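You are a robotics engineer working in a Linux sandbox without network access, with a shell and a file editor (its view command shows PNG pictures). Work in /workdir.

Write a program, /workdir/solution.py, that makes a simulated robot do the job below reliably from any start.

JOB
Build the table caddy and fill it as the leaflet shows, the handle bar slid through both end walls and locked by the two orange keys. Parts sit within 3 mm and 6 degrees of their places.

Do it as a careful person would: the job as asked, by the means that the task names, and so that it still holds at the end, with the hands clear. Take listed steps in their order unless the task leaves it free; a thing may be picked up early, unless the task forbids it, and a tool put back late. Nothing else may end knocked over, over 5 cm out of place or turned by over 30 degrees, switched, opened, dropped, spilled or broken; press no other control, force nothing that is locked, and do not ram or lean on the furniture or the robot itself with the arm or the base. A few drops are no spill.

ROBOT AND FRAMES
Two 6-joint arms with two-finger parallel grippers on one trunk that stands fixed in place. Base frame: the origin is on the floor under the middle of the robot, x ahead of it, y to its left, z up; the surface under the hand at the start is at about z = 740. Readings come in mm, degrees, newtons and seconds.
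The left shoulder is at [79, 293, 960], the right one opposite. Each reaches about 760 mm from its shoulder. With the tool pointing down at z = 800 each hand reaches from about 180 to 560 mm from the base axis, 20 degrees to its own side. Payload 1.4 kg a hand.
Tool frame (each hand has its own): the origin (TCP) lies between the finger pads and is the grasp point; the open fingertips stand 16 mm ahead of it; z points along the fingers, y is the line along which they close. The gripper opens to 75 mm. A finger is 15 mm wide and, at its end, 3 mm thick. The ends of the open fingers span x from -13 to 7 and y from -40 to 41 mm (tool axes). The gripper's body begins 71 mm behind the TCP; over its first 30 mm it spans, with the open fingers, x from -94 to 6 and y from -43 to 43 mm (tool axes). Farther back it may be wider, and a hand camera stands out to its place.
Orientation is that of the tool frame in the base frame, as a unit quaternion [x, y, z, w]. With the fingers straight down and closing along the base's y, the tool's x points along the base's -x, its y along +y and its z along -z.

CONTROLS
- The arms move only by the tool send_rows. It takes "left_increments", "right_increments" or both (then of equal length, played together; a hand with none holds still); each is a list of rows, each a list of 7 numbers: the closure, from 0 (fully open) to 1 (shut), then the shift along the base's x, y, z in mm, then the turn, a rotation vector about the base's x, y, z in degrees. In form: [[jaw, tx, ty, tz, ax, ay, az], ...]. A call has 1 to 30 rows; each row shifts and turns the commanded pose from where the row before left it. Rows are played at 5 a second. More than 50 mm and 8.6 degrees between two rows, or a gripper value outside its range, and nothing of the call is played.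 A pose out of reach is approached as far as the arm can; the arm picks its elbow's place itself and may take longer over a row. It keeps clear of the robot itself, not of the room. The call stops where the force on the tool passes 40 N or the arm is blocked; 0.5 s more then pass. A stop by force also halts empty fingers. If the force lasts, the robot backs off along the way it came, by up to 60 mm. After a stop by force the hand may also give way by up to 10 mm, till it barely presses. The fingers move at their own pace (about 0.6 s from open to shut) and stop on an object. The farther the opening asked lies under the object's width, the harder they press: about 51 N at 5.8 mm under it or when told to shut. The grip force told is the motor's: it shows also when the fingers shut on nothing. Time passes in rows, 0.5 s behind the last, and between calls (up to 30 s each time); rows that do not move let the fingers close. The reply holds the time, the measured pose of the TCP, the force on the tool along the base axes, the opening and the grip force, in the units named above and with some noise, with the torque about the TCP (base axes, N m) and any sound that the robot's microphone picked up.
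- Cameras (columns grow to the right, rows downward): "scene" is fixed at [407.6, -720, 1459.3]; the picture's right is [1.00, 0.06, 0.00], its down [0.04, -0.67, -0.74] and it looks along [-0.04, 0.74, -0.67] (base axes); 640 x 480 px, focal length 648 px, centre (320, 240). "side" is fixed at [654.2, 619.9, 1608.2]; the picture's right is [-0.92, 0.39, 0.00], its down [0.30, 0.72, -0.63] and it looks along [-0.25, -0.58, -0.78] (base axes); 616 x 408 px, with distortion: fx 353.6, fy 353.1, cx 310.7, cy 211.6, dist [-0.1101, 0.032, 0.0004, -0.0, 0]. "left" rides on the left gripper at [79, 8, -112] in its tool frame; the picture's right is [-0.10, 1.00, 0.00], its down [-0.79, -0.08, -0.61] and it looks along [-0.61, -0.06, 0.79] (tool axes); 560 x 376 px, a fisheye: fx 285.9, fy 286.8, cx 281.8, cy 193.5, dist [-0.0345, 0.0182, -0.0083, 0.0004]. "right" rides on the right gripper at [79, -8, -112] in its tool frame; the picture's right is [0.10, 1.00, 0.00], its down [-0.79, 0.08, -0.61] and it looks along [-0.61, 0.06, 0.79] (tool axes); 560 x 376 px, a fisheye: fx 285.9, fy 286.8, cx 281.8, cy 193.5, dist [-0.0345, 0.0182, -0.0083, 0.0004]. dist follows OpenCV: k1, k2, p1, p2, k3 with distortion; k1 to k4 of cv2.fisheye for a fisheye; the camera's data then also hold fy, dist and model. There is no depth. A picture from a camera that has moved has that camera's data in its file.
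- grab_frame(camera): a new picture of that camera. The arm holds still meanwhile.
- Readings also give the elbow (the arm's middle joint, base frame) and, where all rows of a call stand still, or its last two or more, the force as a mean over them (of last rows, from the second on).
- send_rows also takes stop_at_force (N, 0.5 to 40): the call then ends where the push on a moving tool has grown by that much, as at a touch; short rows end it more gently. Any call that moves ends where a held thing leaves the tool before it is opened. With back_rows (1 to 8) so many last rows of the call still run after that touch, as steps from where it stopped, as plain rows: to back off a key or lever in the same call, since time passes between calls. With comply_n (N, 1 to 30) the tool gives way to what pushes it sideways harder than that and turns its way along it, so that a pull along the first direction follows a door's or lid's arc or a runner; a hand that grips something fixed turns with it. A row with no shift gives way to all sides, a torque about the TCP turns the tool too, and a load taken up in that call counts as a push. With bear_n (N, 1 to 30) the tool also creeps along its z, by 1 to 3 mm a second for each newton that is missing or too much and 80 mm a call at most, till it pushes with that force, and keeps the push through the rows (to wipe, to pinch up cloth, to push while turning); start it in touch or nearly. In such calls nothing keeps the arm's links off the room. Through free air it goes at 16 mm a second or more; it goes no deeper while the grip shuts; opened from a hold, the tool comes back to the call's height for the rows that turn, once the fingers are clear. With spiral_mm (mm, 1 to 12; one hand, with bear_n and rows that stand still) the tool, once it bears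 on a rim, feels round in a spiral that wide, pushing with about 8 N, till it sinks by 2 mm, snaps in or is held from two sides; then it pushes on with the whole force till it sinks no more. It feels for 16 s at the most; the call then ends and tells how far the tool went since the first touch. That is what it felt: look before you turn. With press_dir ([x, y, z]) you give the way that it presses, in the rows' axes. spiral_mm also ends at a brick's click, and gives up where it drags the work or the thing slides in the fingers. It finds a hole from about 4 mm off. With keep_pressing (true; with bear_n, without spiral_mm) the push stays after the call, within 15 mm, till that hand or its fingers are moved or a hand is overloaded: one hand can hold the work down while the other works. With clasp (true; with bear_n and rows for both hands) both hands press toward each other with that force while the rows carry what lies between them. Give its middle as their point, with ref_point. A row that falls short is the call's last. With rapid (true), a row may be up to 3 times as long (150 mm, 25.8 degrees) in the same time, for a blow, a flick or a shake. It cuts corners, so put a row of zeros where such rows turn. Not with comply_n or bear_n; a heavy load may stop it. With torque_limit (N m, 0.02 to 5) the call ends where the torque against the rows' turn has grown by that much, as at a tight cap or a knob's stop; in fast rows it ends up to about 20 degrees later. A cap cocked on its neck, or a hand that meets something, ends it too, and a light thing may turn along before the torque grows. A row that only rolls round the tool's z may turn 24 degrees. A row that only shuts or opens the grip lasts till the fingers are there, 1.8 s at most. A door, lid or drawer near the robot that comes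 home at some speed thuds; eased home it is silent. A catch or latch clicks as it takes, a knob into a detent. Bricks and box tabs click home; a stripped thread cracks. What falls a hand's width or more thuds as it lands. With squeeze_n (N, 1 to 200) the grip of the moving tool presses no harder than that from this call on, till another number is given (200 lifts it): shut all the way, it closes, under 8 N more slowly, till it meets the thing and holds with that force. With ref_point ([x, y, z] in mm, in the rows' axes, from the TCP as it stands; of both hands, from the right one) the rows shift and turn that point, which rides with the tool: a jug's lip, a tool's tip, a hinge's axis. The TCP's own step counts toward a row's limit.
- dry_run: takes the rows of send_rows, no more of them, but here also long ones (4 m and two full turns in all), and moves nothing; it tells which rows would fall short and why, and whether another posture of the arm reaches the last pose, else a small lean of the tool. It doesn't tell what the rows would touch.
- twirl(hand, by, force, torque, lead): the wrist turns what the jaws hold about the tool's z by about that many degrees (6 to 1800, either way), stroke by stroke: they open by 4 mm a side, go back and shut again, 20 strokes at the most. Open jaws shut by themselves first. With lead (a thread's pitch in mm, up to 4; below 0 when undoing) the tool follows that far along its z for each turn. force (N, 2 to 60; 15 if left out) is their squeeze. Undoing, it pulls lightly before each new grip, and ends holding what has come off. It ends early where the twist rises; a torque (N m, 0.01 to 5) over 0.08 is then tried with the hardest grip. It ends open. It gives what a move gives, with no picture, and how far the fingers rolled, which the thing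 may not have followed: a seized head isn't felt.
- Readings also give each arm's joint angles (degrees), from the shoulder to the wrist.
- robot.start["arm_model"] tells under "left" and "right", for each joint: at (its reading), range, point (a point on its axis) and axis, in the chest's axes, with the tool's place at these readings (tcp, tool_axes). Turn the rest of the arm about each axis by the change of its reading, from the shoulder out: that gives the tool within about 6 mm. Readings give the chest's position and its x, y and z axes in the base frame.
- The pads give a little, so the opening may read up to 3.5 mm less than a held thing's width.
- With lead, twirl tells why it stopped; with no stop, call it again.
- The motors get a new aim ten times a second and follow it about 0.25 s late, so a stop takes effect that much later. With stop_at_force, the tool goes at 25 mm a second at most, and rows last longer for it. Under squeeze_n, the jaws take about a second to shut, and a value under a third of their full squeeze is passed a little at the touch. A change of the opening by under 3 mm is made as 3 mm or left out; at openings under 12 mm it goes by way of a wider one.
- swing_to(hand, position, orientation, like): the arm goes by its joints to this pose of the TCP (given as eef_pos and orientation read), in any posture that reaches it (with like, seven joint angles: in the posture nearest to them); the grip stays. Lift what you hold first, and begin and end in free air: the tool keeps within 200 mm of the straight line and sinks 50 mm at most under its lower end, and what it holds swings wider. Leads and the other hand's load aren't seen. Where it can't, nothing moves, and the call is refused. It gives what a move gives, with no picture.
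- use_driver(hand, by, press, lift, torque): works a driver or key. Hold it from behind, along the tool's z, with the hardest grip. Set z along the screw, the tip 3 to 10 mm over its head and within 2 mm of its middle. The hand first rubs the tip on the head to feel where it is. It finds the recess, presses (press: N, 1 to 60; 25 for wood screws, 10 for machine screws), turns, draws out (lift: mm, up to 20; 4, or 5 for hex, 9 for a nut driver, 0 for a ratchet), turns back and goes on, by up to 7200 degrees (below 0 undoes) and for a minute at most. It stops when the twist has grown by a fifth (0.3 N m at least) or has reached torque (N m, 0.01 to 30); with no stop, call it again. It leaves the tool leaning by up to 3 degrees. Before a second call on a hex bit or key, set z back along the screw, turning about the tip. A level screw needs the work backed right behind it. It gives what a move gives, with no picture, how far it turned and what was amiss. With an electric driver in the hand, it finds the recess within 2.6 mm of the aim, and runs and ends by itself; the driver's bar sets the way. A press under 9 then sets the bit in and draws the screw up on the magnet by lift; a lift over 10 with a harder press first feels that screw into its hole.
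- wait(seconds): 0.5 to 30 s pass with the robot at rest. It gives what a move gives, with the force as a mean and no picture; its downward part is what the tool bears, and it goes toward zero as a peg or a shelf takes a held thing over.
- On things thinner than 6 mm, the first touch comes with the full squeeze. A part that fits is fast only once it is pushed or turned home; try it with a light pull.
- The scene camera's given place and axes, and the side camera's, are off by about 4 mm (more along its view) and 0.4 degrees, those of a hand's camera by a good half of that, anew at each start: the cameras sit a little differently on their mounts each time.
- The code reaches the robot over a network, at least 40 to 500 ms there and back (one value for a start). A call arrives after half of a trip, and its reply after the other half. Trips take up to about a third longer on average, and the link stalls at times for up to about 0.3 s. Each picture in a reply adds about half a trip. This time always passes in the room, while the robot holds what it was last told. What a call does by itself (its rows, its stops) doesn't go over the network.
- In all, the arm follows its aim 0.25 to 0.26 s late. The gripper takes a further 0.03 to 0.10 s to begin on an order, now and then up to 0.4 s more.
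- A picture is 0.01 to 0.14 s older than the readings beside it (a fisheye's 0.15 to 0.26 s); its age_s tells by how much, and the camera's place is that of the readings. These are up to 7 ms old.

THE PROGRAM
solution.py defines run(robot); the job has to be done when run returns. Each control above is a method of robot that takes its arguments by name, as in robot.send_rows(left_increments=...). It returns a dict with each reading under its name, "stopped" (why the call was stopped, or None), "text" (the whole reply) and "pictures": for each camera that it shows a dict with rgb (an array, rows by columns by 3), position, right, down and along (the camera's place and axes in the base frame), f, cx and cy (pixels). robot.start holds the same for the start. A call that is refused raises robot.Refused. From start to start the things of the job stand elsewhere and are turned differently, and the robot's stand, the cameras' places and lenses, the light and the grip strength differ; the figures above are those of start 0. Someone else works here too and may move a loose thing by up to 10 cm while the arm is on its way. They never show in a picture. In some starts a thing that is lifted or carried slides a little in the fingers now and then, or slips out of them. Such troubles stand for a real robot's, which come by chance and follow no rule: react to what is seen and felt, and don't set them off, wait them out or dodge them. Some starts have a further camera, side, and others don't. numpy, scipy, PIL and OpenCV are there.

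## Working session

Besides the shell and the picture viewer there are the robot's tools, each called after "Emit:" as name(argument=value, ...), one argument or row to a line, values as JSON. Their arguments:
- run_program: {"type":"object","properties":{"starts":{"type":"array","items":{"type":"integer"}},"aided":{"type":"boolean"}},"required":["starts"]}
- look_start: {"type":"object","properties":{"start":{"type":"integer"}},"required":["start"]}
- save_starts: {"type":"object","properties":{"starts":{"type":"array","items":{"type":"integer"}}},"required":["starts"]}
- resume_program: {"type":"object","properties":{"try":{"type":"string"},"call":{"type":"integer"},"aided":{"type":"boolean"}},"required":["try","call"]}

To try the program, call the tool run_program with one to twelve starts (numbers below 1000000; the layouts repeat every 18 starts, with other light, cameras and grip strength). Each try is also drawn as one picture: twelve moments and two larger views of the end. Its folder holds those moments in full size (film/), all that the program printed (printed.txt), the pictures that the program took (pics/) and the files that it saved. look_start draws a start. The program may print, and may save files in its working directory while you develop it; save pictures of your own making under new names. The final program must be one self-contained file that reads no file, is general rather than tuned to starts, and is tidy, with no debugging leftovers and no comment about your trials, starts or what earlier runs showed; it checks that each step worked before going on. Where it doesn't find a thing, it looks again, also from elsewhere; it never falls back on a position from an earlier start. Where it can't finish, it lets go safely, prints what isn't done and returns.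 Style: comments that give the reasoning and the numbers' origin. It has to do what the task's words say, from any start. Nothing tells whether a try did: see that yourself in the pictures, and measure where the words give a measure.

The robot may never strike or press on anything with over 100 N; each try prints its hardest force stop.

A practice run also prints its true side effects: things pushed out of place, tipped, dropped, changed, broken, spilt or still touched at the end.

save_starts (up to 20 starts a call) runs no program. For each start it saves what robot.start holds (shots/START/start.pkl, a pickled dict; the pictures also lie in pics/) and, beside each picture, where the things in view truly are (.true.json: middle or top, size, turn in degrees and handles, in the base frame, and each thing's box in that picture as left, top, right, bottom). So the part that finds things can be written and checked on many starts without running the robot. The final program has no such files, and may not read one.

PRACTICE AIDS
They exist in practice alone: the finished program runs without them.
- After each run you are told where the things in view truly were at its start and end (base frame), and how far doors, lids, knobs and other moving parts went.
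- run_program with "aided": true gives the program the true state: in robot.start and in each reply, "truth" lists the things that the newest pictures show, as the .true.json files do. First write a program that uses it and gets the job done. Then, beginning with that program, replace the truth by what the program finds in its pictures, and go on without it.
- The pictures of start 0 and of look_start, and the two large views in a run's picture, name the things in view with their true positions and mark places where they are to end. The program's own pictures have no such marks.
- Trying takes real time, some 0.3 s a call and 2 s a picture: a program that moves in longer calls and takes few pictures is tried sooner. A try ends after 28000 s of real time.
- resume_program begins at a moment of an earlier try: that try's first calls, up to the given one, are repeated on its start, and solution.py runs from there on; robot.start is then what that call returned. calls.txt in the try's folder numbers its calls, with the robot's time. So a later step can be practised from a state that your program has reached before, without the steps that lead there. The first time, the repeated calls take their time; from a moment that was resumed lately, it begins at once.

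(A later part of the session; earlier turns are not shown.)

```bash
cd /workdir; cat dev/s50_hand.py dev/s60_plan.py
```

```text
from s40_belief import *

# ---------------------------------------------------------------- moving an arm

WIDE = 75.0   # the gripper's full opening
# Friction holds each joint still until its aim is about this many degrees ahead.
STICTION = np.array([0.06, 0.24, 0.1, 0.46, 0.46, 0.55])


class Trouble(Exception):
    """A step can't go on as planned."""


class Hand:
    """One arm with its gripper and camera. Poses are true ones; q are angles as the robot reads them."""

    def __init__(self, robot, belief, side):
        start = robot.start
        self.robot, self.side = robot, side
        self.chain = Chain(start["arm_model"][side], start["chest position"])
        self.arm, self.tool = Linkage(belief, self.chain), Frame(belief)
        self.aim, self.closure = read_pose(start, side), 0.0
        self.load, self.span = None, None   # the part in hand, and its width between the pads
        self.lens = View(start["pictures"][side])
        self.camera = Frame(belief).attach(self.tool, inv(self.aim) @ self.lens.told, free(2.5, 0.3))
        self.tips = [Frame(belief, "fingertip", fingertip(sign)) for sign in (1, -1)]
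        self.read(start)

    def read(self, reply):
        self.q = self.chain.read(read_pose(reply, self.side), reply[self.side + "_joint angles"])
        self.opening, self.force = reply[self.side + "_gripper_width"], np.linalg.norm(reply[self.side + "_contact_force"])
        self.arm.read(self.q)
        self.tool.attach(self.arm, np.eye(4), free(0.12, 0.06))   # the readings' noise

    def pose(self):
        return self.tool.pose()

    def solve(self, tools):
        return self.arm.solve(np.asarray(tools) @ inv(self.tool.local()))

    def holds(self, width):
        """The pads give, so the opening reads up to 3.5 mm less than a held thing's width."""
        return -4.5 < self.opening - width < 1.5

    def balls(self, q, extra):
        """Centres and radii of balls that cover the arm: `extra` (in tool axes) first, then eleven for the links."""
        tool, joint, axis = self.arm.place(np.atleast_2d(q))
        upper, fore = joint[:, 2] - joint[:, 1], joint[:, 3] - joint[:, 2]
        back = unit(np.cross(fore, axis[:, 2]))   # the forearm's housing lies to this side of its axis
        links = [(joint[:, 4], 42), (joint[:, 4] - 52 * axis[:, 4], 44), (joint[:, 3], 44)]
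        links += [(joint[:, 2] + share * fore + 50 * (1 - share) * back, radius) for share, radius in ((0.75, 42), (0.5, 42), (0.25, 74))]
        links += [(joint[:, 2] + 20 * back, 66)] + [(joint[:, 1] + share * upper, 40) for share in (0.75, 0.5, 0.25, 0)]
        centres, radii = zip(*links)
        return np.concatenate([put_all(tool, extra[:, :3]), np.stack(centres, 1)], 1), np.r_[extra[:, 3], radii]

    def send(self, aims, **options):
        """Play commanded poses, one a row. True if all of them ran."""
        for first in range(0, len(aims), 30):
            rows, aim = [], self.aim
            for goal in aims[first:first + 30]:   # the robot rounds each row to a tenth, so the rest goes into the next one
                shift, spin = np.round(gap(aim, goal), 1)
                aim = pose(aim[:3, 3] + shift, turn(np.radians(spin)) @ aim[:3, :3])
                rows.append([round(self.closure, 2), *shift.tolist(), *spin.tolist()])
            reply = self.robot.send_rows(**{self.side + "_increments": rows}, **options)
            self.read(reply)
            ran = not reply["stopped"] and not any("out of reach" in key for key in reply)
            self.aim = aim if ran else read_pose(reply, self.side)   # the robot goes on from where it got to
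            if self.load is not None and not self.holds(self.span):
                part, self.load = self.load, None
                part.lose()
                raise Trouble(f"the {part.name} slipped out of the fingers")
            if not ran:
                return False
        return True

    def follow(self, path, rest=1, pressed=False, **options):
        """Go through these angles, one set a row, each joint's aim leading by its friction."""
        way, aims = np.clip((self.chain.solve(self.aim) - self.q) / STICTION, -1, 1), []
        for before, q in zip([self.q] + list(path), path):
            way = np.clip(way + (q - before) / 0.12, -1, 1)
            aims.append(q + way * STICTION)
        poses = [self.aim]
        for aim in self.chain.place(np.array(aims + aims[-1:] * rest))[0]:   # no row may be longer than 50 mm or 8.6 degrees
            last, (shift, spin) = poses[-1], gap(poses[-1], aim)
            count = int(max(np.linalg.norm(shift) / 48, np.linalg.norm(spin) / 8.3)) + 1
            poses += [blend(last, aim, (i + 1) / count) for i in range(count)]
        ran = self.send(poses[1:], **options)
        self.trail(way, path[-1], pressed, ran)
        if ran and not pressed and self.force < 8:
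            self.learn(path[-1])
        return ran

    def learn(self, goal):
        """A miss in free air is up to 3 mm of chance, and for the rest sag or a commanded pose that isn't where it was thought.

        The robot moves that pose without a word when it has to keep clear of itself, so a large miss counts nearly in full."""
        shift, spin = gap(*self.chain.place(np.array([self.q, goal]))[0])
        large = soft(np.linalg.norm(shift), 3, 7)
        self.aim = pose(self.aim[:3, 3] - (0.12 + 0.55 * large) * np.clip(shift, -5, 5), turn(np.radians(-0.12 * spin)) @ self.aim[:3, :3])

    def trace(self, tools, **options):
        path = self.solve(tools)
        if np.any(self.chain.margin(path) < [0, 0, -5, 0, 0, 0]):
            raise Trouble(f"the {self.side} hand can't reach")
        return self.follow(path, **options)

    def glide(self, goal, pace=8.0, **options):
        """A straight line at `pace` mm a row, slower at its end."""
        now = self.pose()
        shift, spin = gap(now, goal)
        count = int(max(np.linalg.norm(shift) / pace, np.linalg.norm(spin) / (pace / 3)) * 1.3) + 1
        shares = np.sin(np.pi / 2 * np.arange(1, count + 1) / count)
        return self.trace([blend(now, goal, share) for share in shares], **options)

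    def arrive(self, goal, within=1.0, pace=8.0):
        """Go straight to a pose in free air and correct what friction left over."""
        misses = []
        for _ in range(3):
            shift, spin = gap(self.pose(), goal)
            if np.linalg.norm(shift) < within and np.linalg.norm(spin) < 0.5 * within:
                return
            misses.append(shift)
            # friction doesn't leave 4 mm twice running and the same way
            if (len(misses) > 2 and min(unit(shift) @ miss for miss in misses[1:]) > 4) or not self.glide(goal, pace):
                raise Trouble(f"the {self.side} hand ran into something")

    def travel(self, corners):
        """Follow straight lines in joint space, slowing down at each corner."""
        path = []
        for a, b in zip([self.q] + corners, corners):
            tools = self.chain.place(np.linspace(a, b, 9))[0]
            steps = np.array([[np.linalg.norm(part) for part in gap(p, n)] for p, n in zip(tools, tools[1:])])
            rows = max(8 * np.max(steps / (32, 7)), np.abs(b - a).max() / 7)   # 160 mm and 35 degrees a second
            speed = np.minimum(1, (np.minimum(np.arange(int(rows) + 3), np.arange(int(rows) + 3)[::-1]) + 1) / 3)
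            path += list(a + (b - a) * (np.cumsum(speed) / speed.sum())[:, None])
        if not self.follow(path):
            raise Trouble(f"the {self.side} hand was stopped on its way")

    def relax(self):
        """Stop pushing: aim at where the arm is."""
        self.send([self.chain.place(self.q)[0]] * 2)

    def open(self, width):
        self.closure = 1 - width / WIDE
        self.send([self.aim] * 2)

    def shut(self, force=200):
        self.closure = 1.0
        self.send([self.aim] * 4, squeeze_n=force)
from s50_hand import *
from scipy.sparse.csgraph import dijkstra

# ---------------------------------------------------------------- planning

PAD = np.array([0, 0, 10.0])   # the pads' middle in tool axes
# The robot's own beam and mast, with the room that it keeps from them.
STAND = [(Lump([(x, y, z) for x in xs for y in ys for z in zs]), np.eye(4))
         for xs, ys, zs in (((-100, 165), (-420, 420), (0, 910)), ((-45, 45), (-45, 45), (0, 1700)))]
# The leaflet stands behind the work and leans back by 36 degrees.
BACKDROP = Lump([(x, y, z) for x, z in ((0, 0), (200, 275), (200, 0)) for y in (-700, 900)])

# The table goes on to the right of this kit, with other people's things on it.
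NEIGHBOURS = Lump([(x, y, z) for x in (200, 900) for y in (-900, -290) for z in (0, 130)])

# Until the table has been searched, anything as tall as an end wall in its rack may stand anywhere on it.
UNSEEN = Lump([(x, y, z) for x in (200, 800) for y in (-900, 900) for z in (TABLE, TABLE + 145)])


def room_around(centres, radii, bodies, floor=TABLE, far=60.0):
    """The least gap (at most `far`) between the balls of each pose and the bodies or the table."""
    points, radius = centres.reshape(-1, 3), np.broadcast_to(radii, centres.shape[:2]).ravel()
    gaps = np.minimum(points[:, 2] - floor - radius, far)
    low, high = points - (radius + far)[:, None], points + (radius + far)[:, None]
    for shape, place in bodies:
        frame = place @ shape.axes
        corners = put(frame, shape.corners)
        near = np.flatnonzero(low[:, 2] < corners[:, 2].max())
        near = near[np.all((low[near, :2] < corners.max(0)[:2]) & (high[near, :2] > corners.min(0)[:2]), 1)]
        gaps[near] = np.minimum(gaps[near], shape.distance(put(inv(frame), points[near])) - radius[near])
    return gaps.reshape(centres.shape[:2]).min(1)


def room_at(places, balls, bodies):
    """The least gap between the bodies and a set of balls that is put at each of these poses."""
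    return room_around(put_all(np.reshape(places, (-1, 4, 4)), balls[:, :3]), balls[:, 3], bodies, -np.inf)


def between(centres, radii, others, their_radii):
    """The least gap between two sets of balls, pose by pose."""
    squares = np.sum(centres ** 2, -1)[..., None] + np.sum(others ** 2, -1)[..., None, :] - 2 * centres @ np.swapaxes(others, -1, -2)
    return (np.sqrt(np.maximum(squares, 0)) - radii[:, None] - their_radii).min((-2, -1))


def arm_room(hand, q, balls, bodies, partner=None):
    """The least gap between an arm and the bodies, itself and its partner's balls."""
    centres, radii = hand.balls(q, balls)
    gaps = np.minimum(room_around(centres[:, :-1], radii[:-1], bodies + STAND), room_self(centres, radii))
    if partner is not None:   # the robot keeps its arms apart by itself, which would spoil a planned move
        gaps = np.minimum(gaps, between(centres, radii, *partner) - 15)
    return gaps


def room_self(centres, radii):
    big = np.flatnonzero(radii[:-11] > 7)
    return 50 + 5 * between(centres[:, big], radii[big], centres[:, -8:], radii[-8:])   # its own links need no room to spare


def strain(hand, q):
    """Grows as joints near their limits, steeply over the last degrees, so that a plan keeps a reserve; infinite at them."""
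    margin = np.maximum(hand.chain.margin(q), 0)
    return np.where(margin.min(-1) > 1, np.sum(np.exp(-margin / [8, 8, 14, 6, 12, 8]) + np.maximum(4.5 - margin, 0), -1), np.inf)


def shortest(lengths, passable):
    """The nodes after node 0 on the shortest way to node 1. Legs are tested in batches, the most promising first."""
    lengths, tested = lengths.copy(), np.eye(len(lengths), dtype=bool)
    for turn_count in range(40):
        far, before = dijkstra(np.where(np.isfinite(lengths), lengths, 0), indices=[0, 1], return_predecessors=True)
        if not np.isfinite(far[0, 1]):
            break
        way = [1]
        while way[0]:
            way.insert(0, before[0, way[0]])
        if tested[way[:-1], way[1:]].all():
            return way[1:]
        through = np.where(tested, np.inf, far[0][:, None] + lengths + far[1])
        legs = np.argsort(through, None)[:min(1 + 10 * turn_count, 40)]
        i, j = np.unravel_index(legs[np.isfinite(through.flat[legs])], through.shape)
        tested[i, j] = tested[j, i] = True
        lengths[i, j] = lengths[j, i] = np.where(passable(i, j), lengths[i, j], np.inf)
    return None


def plan_way(hand, start, goal, balls, bodies, partner, rng, upright=None):
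    """Corners of a free way in joint space. upright: a direction (tool axes) that has to keep pointing up."""
    def room(q):
        gaps = arm_room(hand, q, balls, bodies, partner)
        return gaps if upright is None else np.where(hand.arm.place(q)[0][:, 2, :3] @ upright > 0.85, gaps, -99)

    ends = np.array([start, goal])
    end_tools, end_room = hand.arm.place(ends)[0], room(ends)

    def free_of_all(q, wanted):
        # near the two ends the way can be no freer than they are
        away = np.linalg.norm(hand.arm.place(q)[0][:, None, :3, 3] - end_tools[:, :3, 3], axis=2)
        return room(q) > np.minimum(wanted, (end_room - 1 + 0.2 * away).min(1))

    for wanted, count in ((22, 0), (22, 120), (12, 250), (8, 400)):
        shares, reach = np.clip(rng.uniform(-0.6, 1.6, count), 0, 1), rng.uniform(0.15, 1, (count, 1))
        lifted = hand.arm.place(start + shares[:, None] * (goal - start))[0]
        inward = unit((hand.chain.root - lifted[:, :3, 3]) * (1, 1, 0))
        lifted[:, :3, 3] += reach * (rng.uniform(40, 190, (count, 1)) * Z + rng.uniform(-20, 130, (count, 1)) * inward + rng.normal(0, 30, (count, 3)))
        swung = start + shares[:, None] * (goal - start) + reach * rng.normal([0, -18, 8, 0, 0, 0], [14, 12, 12, 12, 10, 10], (count, 6))
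        nodes = np.vstack([hand.arm.solve(lifted), swung])
        nodes = nodes[hand.chain.margin(nodes).min(1) > 3]
        nodes = np.vstack([ends, nodes[free_of_all(nodes, wanted + 4)]]) if len(nodes) else ends
        places = hand.arm.place(nodes)[0][:, :3, 3]
        lengths = np.linalg.norm(places[:, None] - places, axis=2) + 3 * np.linalg.norm(nodes[:, None] - nodes, axis=2)
        crowded = np.r_[0, 0, 60 - np.minimum(room(nodes[2:]), 60)] if len(nodes) > 2 else np.zeros(2)

        def passable(first, second):
            # tested more closely toward its ends, where a way may be tight
            legs = [nodes[i] + (nodes[j] - nodes[i]) * np.sin(np.linspace(0, np.pi / 2, int(lengths[i, j] / 17) + 5))[:, None] ** 2
                    for i, j in zip(first, second)]
            return np.logical_and.reduceat(free_of_all(np.vstack(legs), wanted), np.cumsum([0] + [len(leg) for leg in legs[:-1]]))

        way = shortest(lengths + 40 + crowded + crowded[:, None], passable)
        if way:
            return list(nodes[way])
    return None


class Part(Frame):
    """A thing to be moved, with the ways to hold it."""

    def __init__(self, belief, name, shape, width, spots, standoff, lift, entry, leans=range(-72, 73, 8), force=200):
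        """width: where it is held; spots: (x, y, z, cost) for the pads; standoff: how far back the fingers are clear of it;
        lift: how far up it is clear of its rack; entry: how far from its seat it is clear of the caddy; force: the squeeze."""
        super().__init__(belief, name, shape)
        self.width, self.standoff, self.lift, self.entry, self.force = width, standoff, lift, entry, force
        self.round, self.skin = isinstance(shape, Bottle), skin(shape)
        self.opening = width + (24 if self.round else 16)
        self.turns = np.array([level(0, 0, 0, yaw) for yaw in range(0, 360, 15 if self.round else 180)])
        self.grips = np.array([pose(spot[:3], rot(Y, lean) @ DOWN) @ pose(-PAD) for spot in spots for lean in leans])
        self.grip_costs = np.array([spot[3] + (lean / 55) ** 2 for spot in spots for lean in leans])
        clear = room_at(self.grips, BODY_BALLS, [(shape, np.eye(4))]) > 2
        self.grips, self.grip_costs = self.grips[clear], self.grip_costs[clear]
        # A sheet out of reach is taken with the hand leaning out of its plane; it straightens as it leaves the rack.
        self.tilts = [0] if width > 6 else [0, 4, -4, 7, -7, 10, -10, 13, -13, 16, -16]
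        self.taken_from = self.last_seen = None

    def with_web(self, width, opening, spots, yaw=90):
        """A sheet that lies flat is pinched across a narrow web at one of these spots of its outline, the fingertips 3.5 mm below its face."""
        spots = [self.shape.axes @ pose(r=rot(Y, face)) @ level(side * x, y, -0.5, yaw) for face in (0, 180) for x, y in spots for side in (1, -1)]
        return self.with_pinches(width, opening, spots)

    def with_pinches(self, width, opening, spots):
        """spots: poses of the fingertips' lowest point, z away from what the part lies on and y across the web."""
        leans = np.arange(-40, 41, 10)
        tools = [level(0, 0, 5.25 * abs(np.sin(np.radians(lean))), roll) @ pose(r=DOWN @ rot(Y, lean)) @ pose((0, 0, -15.5))
                 for roll in (0, 180) for lean in leans]
        self.web, self.web_opening = width, opening
        self.pinches, self.pinch_costs = np.array([spot @ tool for spot in spots for tool in tools]), np.tile((leans / 20) ** 2, 2 * len(spots))
        return self

    def upright(self):
        return self.pose()[2, 2] > 0.95

    def lose(self):
        self.last_seen, self.parent, self.anchor = self.pose(), None, None

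    def way_out(self, grips):
        """The direction in which the part leaves its seat, in its own axes: the bar toward the end that is held, all else upward."""
        return np.sign(grips[..., :1, 3]) * X if self.name == "handle bar" else np.zeros(grips.shape[:-2] + (3,)) + Z

    def balls(self, grip, width):
        """The hand with this part in it."""
        return np.vstack([hand_balls(width), np.c_[put(inv(grip), self.skin[:, :3]), self.skin[:, 3]]])


def tilted(degrees):
    return pose(PAD, rot(X, degrees)) @ pose(-PAD)


def stations(tools, rise, release):
    """For tool poses at the part: those poses, the ones with the fingers drawn back, and the lifted ones."""
    lifted = tools.copy()
    lifted[..., :3, 3] += rise
    return np.stack([tools, tools @ pose((0, 0, -release)), lifted], -3)


def station_costs(hand, part, tools, rise, bodies, opening, partner=None):
    """What it costs to hold the part with the tool at each of these poses, to come or go, and to lift it."""
    shape, q = tools.shape[:-2], hand.arm.solve(stations(tools, rise, part.standoff).reshape(-1, 3, 4, 4))
    costs = strain(hand, q).max(1)
    fit = np.flatnonzero(np.isfinite(costs))
    if len(fit) and bodies is not None:
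        middle = np.concatenate([q[fit], (q[fit, :1] + q[fit, 1:]) / 2], 1)
        gaps = arm_room(hand, middle.reshape(-1, 6), hand_balls(opening), bodies, partner).reshape(len(fit), -1).min(1)
        costs[fit] += np.where(gaps > -1, 2 * np.exp(-np.maximum(gaps, 0) / 5) + 3 * np.maximum(2.5 - gaps, 0), np.inf)
    return costs.reshape(shape)


def pick_costs(hand, part, place, bodies):
    """For each of the part's grips: the least cost of taking it from `place`, and the tool's pose on the part for that."""
    costs, tools = np.full(len(part.grips), np.inf), part.grips.copy()
    for tilt in part.tilts:
        todo = np.flatnonzero(costs > abs(tilt) / 2)
        if len(todo) == 0 or np.min(costs) < abs(tilt) / 2 - 2:
            break
        options = part.turns @ (part.grips[todo] @ tilted(tilt))[:, None]
        tried = station_costs(hand, part, place @ options, part.lift * Z, bodies, part.opening + abs(tilt) / 2) + abs(tilt) / 2
        better = tried.min(1) < costs[todo]
        costs[todo[better]], tools[todo[better]] = tried.min(1)[better], options[np.arange(len(todo)), tried.argmin(1)][better]
    return costs + part.grip_costs, tools


def seat_costs(hand, part, seat, grips, bodies):
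    """The cost of putting the part in (at one or many poses) with each grip, for each way round that it fits."""
    seats = seat[..., None, None, :, :] @ part.turns
    rise = (part.entry + 12) * (seats[..., :3, :3] @ part.way_out(grips)[:, None, :, None])[..., 0]
    return station_costs(hand, part, seats @ grips[:, None], rise, bodies, part.width + 8)
```

```bash
cd /workdir; cat dev/s70_shop.py dev/s75_scout.py
```

```text
from s60_plan import *
import copy

# ---------------------------------------------------------------- the robot at its table

REST = np.array([10.0, -22, 88, 97, 0, 0])   # drawn back and up, out of the other arm's way
CROSS_SPOTS = [(side * x, 0, z, x / 60 + (z - 34) / 15) for x, z in ((15, 34), (22, 34), (34, 34), (24, 39), (31, 39)) for side in (1, -1)]
# The higher spots on the bar are for when it lies on the table.
BAR_SPOTS = [(side * x, 0, z, (x - 78) / 15 + 1.5 * (z - 0.5)) for x, z in ((78, 0.5), (83, 0.5), (80, 3.5)) for side in (1, -1)]
IN_RACK = np.array([0.2, 0.2, 0.05, 0.5, 0.05, 0.1])   # a sheet's play in its slot


def notched(part, height):
    """The web between a sheet's end and its outer notch is 10.8 mm wide; opened to 15 mm, a finger is in the notch's middle."""
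    return part.with_web(10.8, 15, [(65.5, height)])


def tabbed(belief, name, shape):
    return notched(Part(belief, name, shape, 6, [(0, 0, 21, 0), (-12, 0, 26, 0.3), (12, 0, 26, 0.3)], 42, 22, 9), 38)


def end_wall(belief):
    spots = [(0, 0, 113, 0)] + [(side * x, 0, z, cost) for x, z, cost in ((17, 103, 0.2), (32, 82, 0.6), (48, 58, 1.2)) for side in (1, -1)]
    return notched(Part(belief, "end wall", END_WALL, 6, spots, 48, 24, 80), 10)


def bottle(belief, name, profiles, paint):
    """Bottles are held by their caps, which stay above the walls; one that lies on its side may be taken by its body first."""
    (radius, low), (_, high) = profiles[1][:2]
    part = Part(belief, name, Bottle(profiles, paint), 2 * radius, [(0, 0, (low + high) / 2 + 1.7, 0)], 40, 15, 48, range(-45, 46, 9), 20)
    return part.with_pinches(42, 62, [spin @ pose((-8, 0, 28), rot(Y, 90)) for spin in part.turns])


def placed(things):
    return [(thing.shape, thing.pose()) for thing in things]


class Workshop:
    def __init__(self, robot):
        self.robot, self.belief = robot, Belief()
        belief, self.rng = self.belief, self.belief.rng
        self.hands = [Hand(robot, belief, side) for side in ("left", "right")]
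        self.cameras = {hand.side: hand.camera for hand in self.hands}
        self.cameras["scene"] = Frame(belief).attach(None, View(robot.start["pictures"]["scene"]).told, np.array([4, 4, 7, 0.4, 0.4, 0.4]))
        self.left_rack, self.right_rack = Frame(belief, "left rack", LEFT_RACK), Frame(belief, "right rack", RIGHT_RACK)
        self.key_block, self.cradle = Frame(belief, "key block", KEY_BLOCK), Frame(belief, "cradle", CRADLE)
        # The base is pinched between its edge and an outer slot, in which one fingertip then stands 3.5 mm deep or more.
        self.base = Part(belief, "base", BASE, 75 - PITCH - 3.15, [(x - 2, 68.7, 2, 0) for x in (-28, 28)], 25, 0, 0, (8, 0, -10, -20, -30))
        self.base.opening = 22
        self.walls = [tabbed(belief, "side wall", SIDE_WALL), tabbed(belief, "tabbed divider", DIVIDER), tabbed(belief, "side wall", SIDE_WALL)]
        self.cross = notched(Part(belief, "cross divider", CROSS, 6, CROSS_SPOTS, 32, 24, 48), 10)
        self.ends = [end_wall(belief), end_wall(belief)]
        self.bottles = [bottle(belief, "salt shaker", SHAKER, WHITE), bottle(belief, "pepper shaker", SHAKER, BLACK),
                        bottle(belief, "sauce bottle", SQUEEZER, RED), bottle(belief, "mustard bottle", SQUEEZER, YELLOW)]
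        self.bar = Part(belief, "handle bar", BAR, 16, BAR_SPOTS, 30, 25, 148).with_web(16, 28, [(0, 0), (40, 0), (75, 0)], 0)
        self.keys = [Part(belief, "key", KEY, 6, [(0, 0, 20, 0)], 28, 26, 27).with_web(7, 19, [(0, -10)]) for _ in range(2)]
        for sheet, y in zip(self.walls, (-45, 0, 45)):
            sheet.attach(self.left_rack, level(0, y, 0), IN_RACK)
        for sheet, y in zip([self.cross] + self.ends, (-45, 0, 45)):
            sheet.attach(self.right_rack, level(0, y, -12), IN_RACK)
        for key, y in zip(self.keys, (-22, 22)):
            key.attach(self.key_block, level(0, y, 0), IN_RACK)
        self.things = [self.left_rack, self.right_rack, self.key_block, self.cradle, self.base, *self.walls, self.cross,
                       *self.ends, *self.bottles, self.bar, *self.keys]

    def partner(self, hand):
        return self.hands[hand is self.hands[0]]

    def bodies(self, but=()):
        return placed(thing for thing in self.things if thing.known() and thing not in but)

    def obstacles(self, but=(), reach=0.0):
        """The leaflet stands just behind the racks, except where a thing to be reached shows that it doesn't."""
        if not self.right_rack.known():
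            return [(UNSEEN, np.eye(4)), (BACKDROP, pose((560, 0, TABLE)))]
        x, y = self.right_rack.pose()[:2, 3]
        return self.bodies(but) + [(BACKDROP, pose((max(x + 82, reach + 35), 0, TABLE))), (NEIGHBOURS, pose((0, y, TABLE)))]

    def robot_bodies(self):
        links = [(Balls(centres[0], radii), np.eye(4)) for centres, radii in (hand.balls(hand.q, BODY_BALLS[-3:]) for hand in self.hands)]
        return links + [body for hand in self.hands for body in hand_bodies(hand.pose(), hand.opening)]

    def occluders(self, but):
        return self.bodies(but) + self.robot_bodies()

    def picture(self, name):
        readings = self.robot.wait(seconds=0.5)   # the joints creep for a moment, and the picture is older than the readings
        view = View(self.robot.grab_frame(camera=name)["pictures"][name])
        view.readings, view.camera = readings, self.cameras[name]
        self.recall(view)
        return view

    def recall(self, view):
        """Set the arms' model to the moment of this picture."""
        for hand in self.hands:
            hand.read(view.readings)
        view.pose = view.camera.pose()

    def refine(self, view, things=None):
        """Fit all known things in a picture. Gives each visible thing's support."""
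        self.recall(view)
        return self.belief.fit(view, view.camera, [thing for thing in things or self.things if thing.known()], self.occluders)

    def sight_fingertips(self, hand, view):
        for tip, side in zip(hand.tips, (1, -1)):
            tip.attach(hand.tool, pose((0, side * hand.opening / 2, 0)), np.array([0.1, 0.15, 0.1, 0, 0, 0]))
        return self.belief.settle(view, hand.camera, hand.tips, lambda things: [])

    # ------------------------------------------------ planned moves

    def balls_of(self, hand):
        return hand_balls(hand.opening) if hand.load is None else hand.load.balls(inv(hand.load.local()), hand.span)

    def swept(self, hand, q=None):
        centres, radii = hand.balls(hand.q if q is None else q, self.balls_of(hand))
        return centres.reshape(-1, 3), np.tile(radii, len(centres))

    def go(self, hand, goal):
        """Travel to these angles along a free way; the other arm draws back if it has to."""
        other, load = self.partner(hand), hand.load
        if hand.chain.margin(goal).min() < 0.5:
            raise Trouble(f"the {hand.side} hand can't reach")
        reach = hand.arm.place(np.array([hand.q, goal]))[0][:, 0, 3].max()
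        upright = load.local()[:3, 2] if load is not None and load.round and load.upright() else None
        while True:
            resting = np.abs(other.q - REST).max() < 3
            if resting or between(*self.swept(hand, goal), *self.swept(other)) > 25:
                way = plan_way(hand, hand.q, goal, self.balls_of(hand), self.obstacles([load], reach), self.swept(other), self.rng, upright)
                if way:
                    return hand.travel(way)
            if resting or goal is REST:
                raise Trouble(f"no free way for the {hand.side} hand")
            self.go(other, REST)

    def viewpoints(self, hand, target, bodies, keep_off, count=5000):
        """Random arm poses that are free and have the target in the clear part of the picture, above the fingertips."""
        rng = self.rng
        off, side = np.radians(rng.uniform(6, 45, count)), np.radians(rng.uniform(-30, 30, count))
        spot = hand.camera.local()[:3, 3] + rng.uniform(180, 340, (count, 1)) * np.c_[
            -np.sin(off) * np.cos(side), np.sin(side), np.cos(off) * np.cos(side)]
        azimuth = np.degrees(np.arctan2(*(target - hand.chain.root)[1::-1]))
        tools = hand.chain.place(rng.uniform([azimuth - 30, 0, 90, 10, -65, -105], [azimuth + 30, 0, 90, 115, 65, 105], (count, 6)))[0]
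        tools[:, :3, 3] = target - np.einsum("nij,nj->ni", tools[:, :3, :3], spot)
        q = hand.arm.solve(tools)
        q = q[hand.chain.margin(q).min(1) > 6]
        big = keep_off[1] > 20
        q = q[arm_room(hand, q, BODY_BALLS[-4:-2], [], (keep_off[0][big], keep_off[1][big])) > 12]   # a quick first sieve
        return q[arm_room(hand, q, hand_balls(hand.opening), bodies, keep_off) > 18]

    def insight(self, hand, tool, first, second, rest, spot):
        """What a picture from this tool pose would tell about the first bodies against the second, as an inverse covariance at `spot`."""
        view = copy.copy(hand.lens)
        view.pose = tool @ hand.camera.local()
        edges = view.edges(first + second + rest + hand_bodies(tool, hand.opening), len(first + second))
        rows = np.sum(view.slopes(edges["point"]) * edges["normal"][:, :, None], 1) @ twists(pose(spot))
        own = edges["body"] < len(first)
        return np.linalg.inv(sum(np.linalg.inv(part.T @ part + 0.02 * np.eye(6)) for part in (rows[own], rows[~own])))

    def vantage(self, hand, target, doubt, keep_off):
        """Bring a hand's camera to the view of the target that leaves the least doubt(tool pose), clear of the balls `keep_off`."""
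        other = self.partner(hand)
        bodies, balls = self.obstacles([other.load]), hand_balls(hand.opening)
        options = self.viewpoints(hand, target, bodies, keep_off)
        eyes = (hand.arm.place(options)[0] @ hand.camera.local())[:, :3, 3] - target
        options = options[np.argsort(np.linalg.norm(eyes, axis=1) + 0.5 * eyes[:, 2] + self.rng.uniform(0, 90, len(eyes)))[:28]]
        if arm_room(hand, hand.q, balls, bodies, keep_off)[0] > 7 and np.linalg.norm(hand.pose()[:3, 3] - target) < 300:
            options = np.vstack([options, hand.q])
        costs = [doubt(hand.arm.place(q)[0]) * (1 if np.array_equal(q, hand.q) else 1.2 + np.abs(q - hand.q).max() / 600) for q in options]
        for q in options[np.argsort(costs)[:6]]:
            if np.array_equal(q, hand.q):
                return
            way = plan_way(hand, hand.q, q, balls, bodies, self.swept(other), self.rng)
            if way:
                return hand.travel(way)
        self.go(hand, REST)

    def watch(self, worker, tools, spot, out, targets):
        """Bring the other hand's camera to where it best shows the worker's load (with the tool at tools[0]) against the targets.

        It keeps clear of the worker at all these tool poses. What counts is the fit at `spot`, across the direction `out`."""
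        hand, load = self.partner(worker), worker.load
        held, seen, rest = [(load.shape, tools[0] @ load.local())], placed(targets), self.bodies([load, *targets])
        # The worker's own camera counts for less: it can't see a sheet slide, and of a glossy bottle little but the cap.
        known = self.insight(worker, tools[0], held, seen, rest, spot) * (0.02 if load.round else 0.3) + 0.1 * np.eye(6)
        known[:3, :3] += 4 * load.round * np.outer(tools[0][:3, 1], tools[0][:3, 1])   # the pads centre a cap
        weights = np.r_[1 - 0.6 * out ** 2, np.zeros(3) if load.round else 0.3 + 0.2 * out ** 2]
        rest = rest + hand_bodies(tools[0], worker.opening)

        def doubt(tool):
            return np.sqrt(weights @ np.diag(np.linalg.inv(known + self.insight(hand, tool, held, seen, rest, spot))))

        self.vantage(hand, spot, doubt, self.swept(worker, np.vstack([worker.solve(tools), worker.q])))
from s70_shop import *

# ---------------------------------------------------------------- finding things

# Angles from which the hands' cameras overlook the table between them, the fingers well above all that stands on it.
LOOKOUTS = {"left": [(15, 0, 75, 85, 0, 10), (-30, 5, 72, 83, 0, -20), (-5, -10, 90, 100, 0, 0)],
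            "right": [(35, 5, 72, 83, 0, 20), (0, 0, 75, 85, 0, 0), (15, -10, 90, 100, 0, 10)]}


class Scout(Workshop):
    front = AREA[0, 0, 0]   # x of the table's near edge

    def family(self, thing):
        return [thing] + [other for other in self.things if other.parent is thing]

    def searchable(self, name):
        view = self.picture(name)
        view.prepare_search(self.robot_bodies())
        return view

    def overlook(self, hands, jitter):
        """Pictures from the lookouts, each moved at random by up to `jitter` degrees, and from the scene camera."""
        views = []
        for hand in hands:
            for q in LOOKOUTS[hand.side]:
                q = q + jitter * self.rng.uniform(-1, 1, 6) * (1, 0.3, 0.3, 0.6, 1, 2)
                self.go(hand, np.clip(q, *(hand.chain.limits + (3, -3)).T))
                views.append(self.searchable(hand.side))
                self.sight_fingertips(hand, views[-1])
                self.refine(views[-1])
        return views + [self.searchable("scene")]

    def bears_out(self, thing, views):
        """Fit a thing with all that stands in it. Gives the share of its edges found."""
        found = shown = 0
        for view in views:
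            for member, share in self.refine(view, self.family(thing)).items():
                found, shown = found + share * view.shown[member], shown + view.shown[member]
            if found < SEEN * shown:
                break
        return found / (shown + 100)   # a few edges prove little

    def try_guesses(self, thing, views, guesses, best=0.4):
        """Check the first few guesses in all pictures and keep the best, if a share above `best` of its edges is found.

        A guess is a pose, with the view that shows it level there, or with None if it may lie anyhow."""
        belief = self.belief
        before = kept = belief.x.copy(), belief.cov.copy(), thing.anchor
        tried = []
        for view, place in guesses:
            fresh = not any(np.linalg.norm(gap(place, other)) < 15 for other in tried)
            if fresh and len(tried) < 8 and (best < 0.62 or view is None):
                tried.append(place)
                belief.x, belief.cov = before[0].copy(), before[1].copy()
                if view is None:
                    thing.attach(None, place, free(3, 3))
                else:
                    self.recall(view)
                    thing.spot(place, flat(5, 4), view.camera, place[2, 3])
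                share = self.bears_out(thing, sorted(views, key=lambda other: (other is not view, np.linalg.norm(gap(other.pose, place)[0]))))
                self.note("   guess", thing.name, place[:3, 3], round(yaw_of(place)), round(share, 2))
                if share > best:
                    best, kept = share, (belief.x.copy(), belief.cov.copy(), thing.anchor)
        belief.x, belief.cov, thing.anchor = kept
        self.recall(views[-1])
        return kept is not before

    def find_plate(self, thing, height, views, allowed):
        """Search for something flat that lies at this height."""
        sheets = [part for part in self.family(thing)[1:] if not part.round]
        bodies = [(thing.shape, pose((0, 0, height)))] + [(part.shape, pose((0, 0, height)) @ part.local()) for part in sheets]
        for view in views:
            self.recall(view)
        return self.try_guesses(thing, views, [(view, shifted(place, height * Z)) for _, view, place in stencil_guesses(views, bodies, allowed)])

    def turn_base(self, views):
        """The bare base is square but for its slots: turn it by a quarter if they then fall on dark streaks with wood on both sides."""
        lines = np.array([[(x, y + across, 0) for across in (-11, -2, 0, 2, 11)] for x in (-33, -28, -23, 23, 28, 33) for y in (-PITCH, 0, PITCH)])
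        streaks = np.zeros(2)
        for view in views:
            self.recall(view)
            at = view.pixels([put(self.base.pose() @ level(0, 0, 0, yaw), lines) for yaw in (0, 90)])
            light, wood = view.lookup(view.bright[None], 0, at), view.lookup(view.match, WOOD, at) * view.inside(at)
            streaks += np.sum(soft(light[..., 1:-1].min(2) / light[..., ::4].min(2), 0.9, 0.6) * wood[..., ::4].min(2), 1)
        self.note("   slots", streaks)
        if streaks[1] > 2 * streaks[0] + 2:
            self.base.attach(None, self.base.pose() @ level(0, 0, 0, 90), flat(3, 1))
            for view in views:
                self.refine(view, [self.base])

    def find_bottle(self, part, views, allowed):
        for view in views:
            self.recall(view)
        others = self.bodies([part])
        middles = np.c_[AREA[allowed], np.full(allowed.sum(), TABLE + 12)]
        allowed = allowed.copy()
        allowed[allowed] = room_around(middles[:, None], np.zeros(1), others) > 11.9
        guesses = bottle_guesses(views, part.shape, allowed, others, 3)
        self.note("   guess", part.name, [(round(score, 2), place[:2, 3]) for score, place in guesses])
        score, place = guesses[0]
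        if score < 0.3:
            return False
        part.attach(None, place, flat(3, 0))
        for view in views:
            self.refine(view, [part])
        return True

    def survey(self):
        """Find everything; what isn't found is looked for again from other places."""
        views = []
        for jitter in (0, 10, 15, 15):
            views = views[-7:] + self.overlook(self.hands, jitter)
            for thing, height in ((self.right_rack, 18), (self.left_rack, 18), (self.key_block, 24), (self.base, 12), (self.bar, 18)):
                if not thing.known():
                    self.find_plate(thing, TABLE + height, views, AREA[..., 0] > self.front)
            if self.base.known():
                self.turn_base(views)
            if self.bar.known():
                self.cradle.attach(None, self.bar.pose(), EXACT)
            if self.right_rack.known() and self.left_rack.known():
                for view in views:
                    self.recall(view)
                self.front = table_front(views, min(put(place @ shape.axes, shape.corners)[:, 0].min() for shape, place in self.bodies()) + 10)[0]
                for part in self.bottles:
                    if not part.known():
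                        self.find_bottle(part, views, (AREA[..., 0] > self.front + 15) & (AREA[..., 0] < self.right_rack.pose()[0, 3] + 200))
            missing = [thing.name for thing in self.things if not thing.known()]
            if not missing:
                return
        raise Trouble("can't find the " + ", ".join(missing))

    def relocate(self, thing, views):
        """Search round a loose thing's last place: someone may have moved it by up to 10 cm."""
        last = thing.pose()
        allowed = (np.linalg.norm(AREA - last[:2, 3], axis=2) < 135) & (AREA[..., 0] > self.front)
        if thing in self.bottles:
            return self.find_bottle(thing, views, allowed)
        found = self.find_plate(thing, last[2, 3], views, allowed)
        # of the ways round that look much the same, the one nearest to the last holds
        turned = yaw_of(thing.pose()) - yaw_of(last)
        back = wrap(turned, 90 if self.family(thing) == [self.base] else 180) - turned
        if abs(back) > 1:
            thing.attach(None, thing.pose() @ level(0, 0, 0, back), flat(2, 1))
            self.refine(views[0], self.family(thing))
        return found

    def find_fallen(self, part, views):
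        """Search for a part that may lie anyhow near where it was last seen. It may also have stayed there, or dropped back."""
        for view in views:
            self.recall(view)
        known, middle = self.bodies([part]), put(part.shape.axes, part.shape.box.mean(0))
        looks = (lambda places: bottle_scores(views, part.shape, places, known)) if part.round else plate_scorer(views, part.shape, known)

        def score(places):
            middles = put_all(places, [middle])
            return looks(places) * (middles[:, 0, 0] > self.front) * (room_around(middles, np.zeros(1), known, far=20) > 16 * part.round - 4)

        guesses = fallen_guesses(part.shape, score, [place for place in (part.last_seen, part.taken_from) if place is not None], self.rng)
        if not self.try_guesses(part, views, [(None, place) for place in guesses], 0.1 if part.shape.paint == WHITE else 0.35):
            return False
        place = part.pose()
        if part is self.bar and place[2, 2] < 0:   # it is the same on both faces, and its grips are reckoned from above
            part.attach(None, place @ pose(r=rot(X, 180)), free(1, 1))
        elif part.round and place[2, 2] > 0.98:
            part.attach(None, pose(put(place, 60 * Z) - 60 * Z), np.array([2, 2, 1, 0, 0, 0]))
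        elif part.round:
            across = unit(np.cross(Z, place[:3, 2]))
            part.attach(None, pose(place[:3, 3], np.c_[np.cross(across, place[:3, 2]), across, place[:3, 2]]), free(1.5, 1.5))
        return True

    def recover(self, thing):
        """Look for a part that was dropped or isn't where it should be, from all lookouts and again from others."""
        moved = thing.known() and thing in (self.base, self.bar, *self.bottles) and thing.upright()
        if thing.known():
            thing.last_seen = thing.pose()
        for jitter in (0, 10, 15):
            views = self.overlook([hand for hand in self.hands if hand.load is None], jitter)
            self.keep(views)   # dev
            if (moved and self.relocate(thing, views)) or (thing is not self.base and self.find_fallen(thing, views)):
                return
        raise Trouble(f"can't find the {thing.name}")

    def look(self, hand):
        """Refine all that this hand's camera sees, and follow up what should show but doesn't. Gives each visible thing's support."""
        self.view = view = self.picture(hand.side)
        support = self.refine(view)
        for thing in [self.base] + self.bottles:
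            if thing.parent is None and support.get(thing, 1) < SEEN and view.shown[thing] > 30 and thing.upright():
                view.prepare_search(self.robot_bodies())
                if self.relocate(thing, [view, self.searchable("scene")]):
                    support[thing] = 1.0
        if support.get(self.base, 0) > SEEN and self.family(self.base) == [self.base]:
            self.turn_base([view])
        return support
```

```bash
cd /workdir; cat dev/s80_hold.py dev/s81_salvage.py
```

```text
from s75_scout import *

# ---------------------------------------------------------------- taking and carrying

IN_HAND = np.array([1.2, 0.3, 1.2, 0.4, 1.2, 0.3])   # between the pads a part can only sit off within their plane
NUDGED = flat(0.5, 0.3)                              # how far a touch may shift the caddy
LEANING = np.array([0, 0, 0, 0.4, 0, 0])             # how far the bar may rock an end wall in its notches


def squared(part, grip):
    """The pads press a part flat between them: the nearest grip for which that holds."""
    closing = unit(grip[:3, 1] * ((1, 1, 0) if part.round else (0, 1, 0)))
    r, pad = turn(np.cross(grip[:3, 1], closing)) @ grip[:3, :3], put(grip, PAD)
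    return pose(pad - (pad @ closing) * closing - r @ PAD, r)


class Seat:
    """Where a part belongs: a pose in the axes of its host, or of the room."""

    def __init__(self, host, local):
        self.host, self.local = host, local

    def pose(self):
        return self.local if self.host is None else self.host.pose() @ self.local

    def offset(self, part):
        """How far a part is from the seat, along and about the seat's axes."""
        return np.concatenate(gap(np.eye(4), inv(self.pose()) @ part.pose()))

    def tool(self, part, shift):
        """The tool's pose that holds the part this far from the seat."""
        return self.pose() @ pose(shift) @ inv(part.local())


class Handler(Scout):
    def holder(self, part):
        return next((hand for hand in self.hands if hand.load is part), None)

    def disturb(self, doubt=NUDGED):
        """The caddy has been touched: it may have slid along, and the bar's friction may keep its end walls leaning."""
        self.base.loosen(doubt)
        for end in self.ends:
            if self.threaded(end):
                end.loosen(LEANING)

    def threaded(self, end):
        """Whether the bar is in this end wall's slot, or just before it."""
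        if end.parent is not self.base or not self.bar.known():
            return False
        return np.all(np.abs(put(inv(self.bar.pose()) @ end.pose(), (0, 0, BAR_Z))) < (100, 8, 8))

    def seat_costs(self, hand, part, seat, grips):
        return seat_costs(hand, part, seat, grips, self.obstacles([part], seat[0, 3] + 100))

    def choose(self, part, seat):
        """The cost, the hand and the tool's pose on the part that best suit both taking and seating it."""
        options = []
        for hand in self.hands:
            costs, tools = pick_costs(hand, part, part.pose(), self.obstacles([part], part.pose()[0, 3]))
            fit = np.flatnonzero(np.isfinite(costs))
            if len(fit):
                costs[fit] += self.seat_costs(hand, part, seat, part.grips[fit]).min(1)
            options.append((costs.min(), hand, tools[costs.argmin()]))
        return min(options, key=lambda option: option[0])

    def can_seat(self, part, seat):
        """Whether a part can go to its seat without a change of grip, from where it is or as it is held."""
        hand = self.holder(part)
        if hand is None:
            return np.isfinite(self.choose(part, seat.pose())[0])
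        return hand.span == part.width and np.isfinite(self.seat_costs(hand, part, seat.pose(), inv(part.local())[None]).min())

    def reach_for(self, hand, part, grip, opening, wary):
        """Bring the open fingers to a part, just clear of it. False if it turns out to be elsewhere.

        wary: a loose part has to show in the picture, else it is searched for. A sheet in its rack is seen edge on; the rack vouches for it."""
        place = part.pose()
        self.note(part.name, hand.side, grip[:3, 3], grip[:3, 2])
        hand.open(opening)
        self.go(hand, hand.solve(place @ grip @ pose((0, 0, -part.standoff))))
        if self.look(hand).get(part, 1) < SEEN and part.parent is None and wary:
            self.recover(part)
            return False
        return np.linalg.norm(gap(place, part.pose())[0]) < 12

    def refit(self, view, thing, support, doubts, about=None):
        """Fit a thing again with more and more doubt; a fit is kept only if it is clearly better. Gives the support."""
        for doubt in doubts:
            if support < 0.5:
                before = self.belief.x.copy(), self.belief.cov.copy()
                thing.loosen(doubt, about)
                again = self.refine(view, self.family(thing)).get(thing, 0)
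                self.note("   refit", thing.name, round(support, 2), round(again, 2))
                if again > max(support + 0.2, 0.45):
                    support = again
                else:
                    self.belief.x, self.belief.cov = before
        return support

    def grasp(self, part, seat):
        """Close a hand on a part where it stands. Gives the hand."""
        for attempt in range(4):
            cost, hand, grip = self.choose(part, seat.pose())
            if not np.isfinite(cost):
                raise Trouble(f"no way to hold the {part.name}")
            tilt = 0 if len(part.tilts) == 1 else np.degrees(np.arcsin(abs(grip[1, 2])))
            if self.reach_for(hand, part, grip, part.opening + tilt / 2, attempt == 0):
                part.taken_from = part.pose()
                self.close_on(hand, part, grip)
                return hand
        raise Trouble(f"the {part.name} doesn't stay in one place")

    def close_on(self, hand, part, grip):
        """Put the open fingers round a part and shut them."""
        hand.arrive(part.pose() @ grip @ pose((0, 0, -part.standoff)), 2.0)
        hand.glide(part.pose() @ grip)
        place = part.pose()
        self.look(hand)
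        if np.linalg.norm(gap(place, part.pose())[0]) > 8:
            raise Trouble(f"the {part.name} was moved")
        hand.arrive(part.pose() @ grip)
        grip = squared(part, inv(part.pose()) @ hand.pose())
        hand.shut(part.force)
        self.note("   shut", hand.opening)
        if not hand.holds(part.width):
            raise Trouble(f"missed the {part.name}")
        if part.round:
            grip = level(0, 0, 0, 90 - np.degrees(np.arctan2(grip[1, 1], grip[0, 1]))) @ grip
        hand.load, hand.span = part, part.width
        part.attach(hand.tool, inv(grip), EXACT).loosen(IN_HAND, hand.pose() @ pose(PAD))

    def straddle(self, hand, part, grip):
        """Lower the fingertips on both sides of a flat part's web. A finger has little room in a slot, so this may take some tries."""
        normal = part.shape.axes[:3, 2]
        up = -np.sign(normal @ grip[:3, 2]) * normal
        for _ in range(8):
            hand.arrive(part.pose() @ pose(7.5 * up) @ grip)
            self.look(hand)
            hand.arrive(part.pose() @ pose(7.5 * up) @ grip, 0.8)
            hand.glide(part.pose() @ pose(-3.2 * up) @ grip, 3, pressed=True)
            part.loosen(NUDGED if part is self.base else free(0.7, 0.7))
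            self.note("pinch", gap(grip, inv(part.pose()) @ hand.pose()))
            if gap(grip, inv(part.pose()) @ hand.pose())[0] @ up < 0:
                return
        raise Trouble(f"can't get the fingers round the {part.name}")

    def get_clear(self, hand, least=0):
        """Draw a hand straight back, or its load up (the bar out of its slots), by at least so far and until it is in free air."""
        load, tool = hand.load, hand.pose()
        if load is None:
            hand.open(max(hand.opening + 8, 14) if hand.closure == 1 else hand.opening)
            way, balls, room = -tool[:3, 2], hand_balls(hand.opening), 3
        else:
            way = load.pose()[:3, :3] @ load.way_out(inv(load.local())) if load is self.bar and any(map(self.threaded, self.ends)) else Z
            balls, room = self.balls_of(hand)[-len(load.skin):], 7   # more than a bottle's play in its cell
        tools = np.array([shifted(tool, far * way) for far in np.arange(least, 190, 4)])
        clear = (room_at(tools, balls, self.bodies([load]))[:-1] > room) | (hand.chain.margin(hand.solve(tools[1:])).min(1) < 1)
        if least or not clear[0]:
            hand.glide(tools[np.argmax(clear)], 4, pressed=True)

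    def fetch(self, part, seat):
        """Have a part in hand, just before its seat. Gives the hand, the seat turned the best way, and the way out of it."""
        hand = self.holder(part)
        if hand is None:
            hand = self.grasp(part, seat)
            self.get_clear(hand, part.lift)
        grip = inv(part.local())
        costs = self.seat_costs(hand, part, seat.pose(), grip[None])[0]
        if not np.isfinite(costs.min()):
            raise Trouble(f"can't reach the {part.name}'s place")
        seat, out = Seat(seat.host, seat.local @ part.turns[costs.argmin()]), part.way_out(grip)
        self.go(hand, hand.solve(seat.tool(part, (part.entry + 12) * out)))
        return hand, seat, out

    def observe(self, hand, seat, out, far, spot=(0, 0, 0)):
        """Bring the other camera up to watch the load go in from this far; spot: where it has to fit, in the seat's axes."""
        part, place = hand.load, seat.pose()
        tools = [seat.tool(part, share * far * out) for share in (1, 0.5, 0)]
        tools = np.array(tools + [tools[-1] @ pose((0, 0, -part.standoff))])
        self.watch(hand, tools, put(place, spot), place[:3, :3] @ out, self.family(self.base))

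    def inspect(self, hand):
        """Look at the load from both hands. It may have slid in the fingers since the last time, which shows from the side."""
        part, pads = hand.load, hand.pose() @ pose(PAD)
        part.loosen(IN_HAND * (0.5, 0.2, 0.5, 0.2, 0.5, 0.2), pads)
        before = part.local()   # dev
        support = self.look(self.partner(hand)).get(part, 1)
        if self.view.shown.get(part, 0) > 30:
            self.refit(self.view, part, support, [IN_HAND * (size, 1, size, 1, size, 1) for size in (3, 8)], pads)
        self.look(hand)
        slid = np.concatenate(gap(inv(before) @ pose(PAD), inv(part.local()) @ pose(PAD)))   # dev
        if np.abs(slid).max() > 1.5:   # dev
            self.note("   SLID", slid)

    def release(self, hand, host, local, doubt):
        """Let go of the load, which is taken to stand at this pose, and draw the fingers back."""
        part = hand.load
        if not part.round:   # a bottle isn't pressed down, and would be shifted by it
            hand.relax()
        hand.load = None
        hand.open(hand.span + 8)
        part.attach(host, local, doubt)
        hand.glide(hand.pose() @ pose((0, 0, -part.standoff)), 6)
        self.disturb()
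from s80_hold import *

# ---------------------------------------------------------------- parts that have fallen

AWAY = pose((0, 0, -55))   # a hand this much farther back than its standoff is clear of the other one


class Salvager(Handler):
    def grip_costs(self, hand, part, seat):
        return self.seat_costs(hand, part, seat.pose(), part.grips).min(1) + part.grip_costs

    def choose_pinch(self, part, seat):
        """The hand and its pose on a part that lies flat. The other hand has to be able to seat the part."""
        place, options = part.pose(), []
        for hand in self.hands:
            costs = station_costs(hand, part, place @ part.pinches, 30 * Z, self.obstacles([part], place[0, 3] + 80), part.web_opening)
            costs += part.pinch_costs + self.rng.random(len(costs))   # so that a second try isn't just the same
            options.append((costs.min() + self.grip_costs(self.partner(hand), part, seat).min() / 2, hand, part.pinches[costs.argmin()]))
        cost, hand, grip = min(options, key=lambda option: option[0])
        if not np.isfinite(cost):
            raise Trouble(f"no way to pick up the {part.name} as it lies")
        return hand, grip

    def pick_up(self, part, seat):
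        """Pinch a part that lies flat, and lift it."""
        for attempt in range(4):
            hand, grip = self.choose_pinch(part, seat)
            if self.reach_for(hand, part, grip, part.web_opening, attempt == 0):
                break
        else:
            raise Trouble(f"the {part.name} doesn't stay in one place")
        if part.round:
            hand.arrive(part.pose() @ grip, 1.5)
        else:
            self.straddle(hand, part, grip)
        part.taken_from = part.pose()
        hand.shut(part.force)
        self.note("   shut", hand.opening)
        if not hand.holds(part.web):
            raise Trouble(f"missed the {part.name}")
        hand.load, hand.span = part, part.web
        part.attach(hand.tool, inv(hand.pose()) @ part.pose(), EXACT)
        self.get_clear(hand, 30)
        self.sight_load(hand)

    def sight_load(self, hand):
        """A pinched part may sag. Its face is toward the hand's own camera."""
        part, pads = hand.load, hand.pose() @ pose(PAD)
        part.loosen(free(1.5, 2), pads)
        support = self.look(hand).get(part, 1)
        self.refit(self.view, part, support, [free(2, 8), free(3, 25)], pads)

    def plan_hand_over(self, giver, seat, count=8000):
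        """Angles for the giver and a grip for its partner, by which that can take over the load and seat it; best first."""
        part, taker, rng = giver.load, self.partner(giver), self.rng
        costs, bodies = self.grip_costs(taker, part, seat), self.obstacles([part])
        which = rng.choice(np.argsort(costs)[:np.clip(np.isfinite(costs).sum(), 1, 16)], count)
        grips = part.turns[rng.integers(len(part.turns), size=count)] @ part.grips[which]
        tools = nudges(np.c_[rng.uniform((280, -120, 920), (450, 120, 1060), (count, 3)), np.zeros((count, 3))])
        tools[:, :3, :3] = Rotation.random(count, rng).as_matrix()
        tools = tools[giver.chain.margin(giver.solve(tools)).min(1) > 8]
        if part.round:   # a bottle isn't to be turned on its head
            tools = tools[(tools @ part.local())[:, 2, 2] > 0]
        which, grips = which[:len(tools)], grips[:len(tools)]
        taking, back = tools @ part.local() @ grips, pose((0, 0, -part.standoff))
        giving, taking = giver.solve([tools, tools @ back]), taker.solve([taking, taking @ back, taking @ back @ AWAY])
        costs = costs[which] + strain(giver, giving).max(0) + strain(taker, taking).max(0)
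        options, held, empty = [], self.balls_of(giver), hand_balls(part.opening)
        for i in np.argsort(costs)[:min(150, np.isfinite(costs).sum())]:
            (first, radii), (second, their_radii) = giver.balls(giving[0, i], hand_balls(giver.span)), taker.balls(taking[:, i], empty)
            fingers, rest = between(first, radii, second, their_radii).min(), between(first[:, radii > 15], radii[radii > 15], second, their_radii).min()
            clear = between(*self.swept(giver, giving[0, i]), second[-1], their_radii)
            room = min(arm_room(giver, giving[:, i], held, bodies).min(), arm_room(taker, taking[:, i], empty, bodies).min())
            if fingers > 5 and rest > 22 and clear > 32 and room > 20:
                options.append((costs[i] + 10 / fingers + 30 / rest + 30 / room, giving[0, i], grips[i]))
        return [option[1:] for option in sorted(options, key=lambda option: option[0])]

    def hand_over(self, giver, seat):
        """Pass the load to the other hand, which takes it as it would from its rack."""
        part, taker = giver.load, self.partner(giver)
        options = self.plan_hand_over(giver, seat)
        if not options:
            raise Trouble(f"no way to pass the {part.name} to the other hand")
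        q, grip = options[0]
        self.note("hand over", giver.side, q, grip[:3, 3], grip[:3, 2], len(options))
        self.go(giver, q)
        self.sight_load(giver)
        taker.open(part.opening + 8)
        self.go(taker, taker.solve(part.pose() @ grip @ pose((0, 0, -part.standoff)) @ AWAY))
        self.look(taker)
        self.close_on(taker, part, grip)
        giver.load = None
        giver.open(giver.span + 4.5)
        giver.glide(giver.pose() @ pose((0, 0, -part.standoff)), 4, pressed=True)
        part.loosen(2 * IN_HAND, taker.pose() @ pose(PAD))
        self.go(giver, REST)

    def bring(self, part, seat):
        """As fetch, but by way of another grip if the part lies or is held so that it can't go straight to its seat."""
        if not self.can_seat(part, seat):
            if self.holder(part) is None:
                self.pick_up(part, seat)
            self.hand_over(self.holder(part), seat)
        return self.fetch(part, seat)
```

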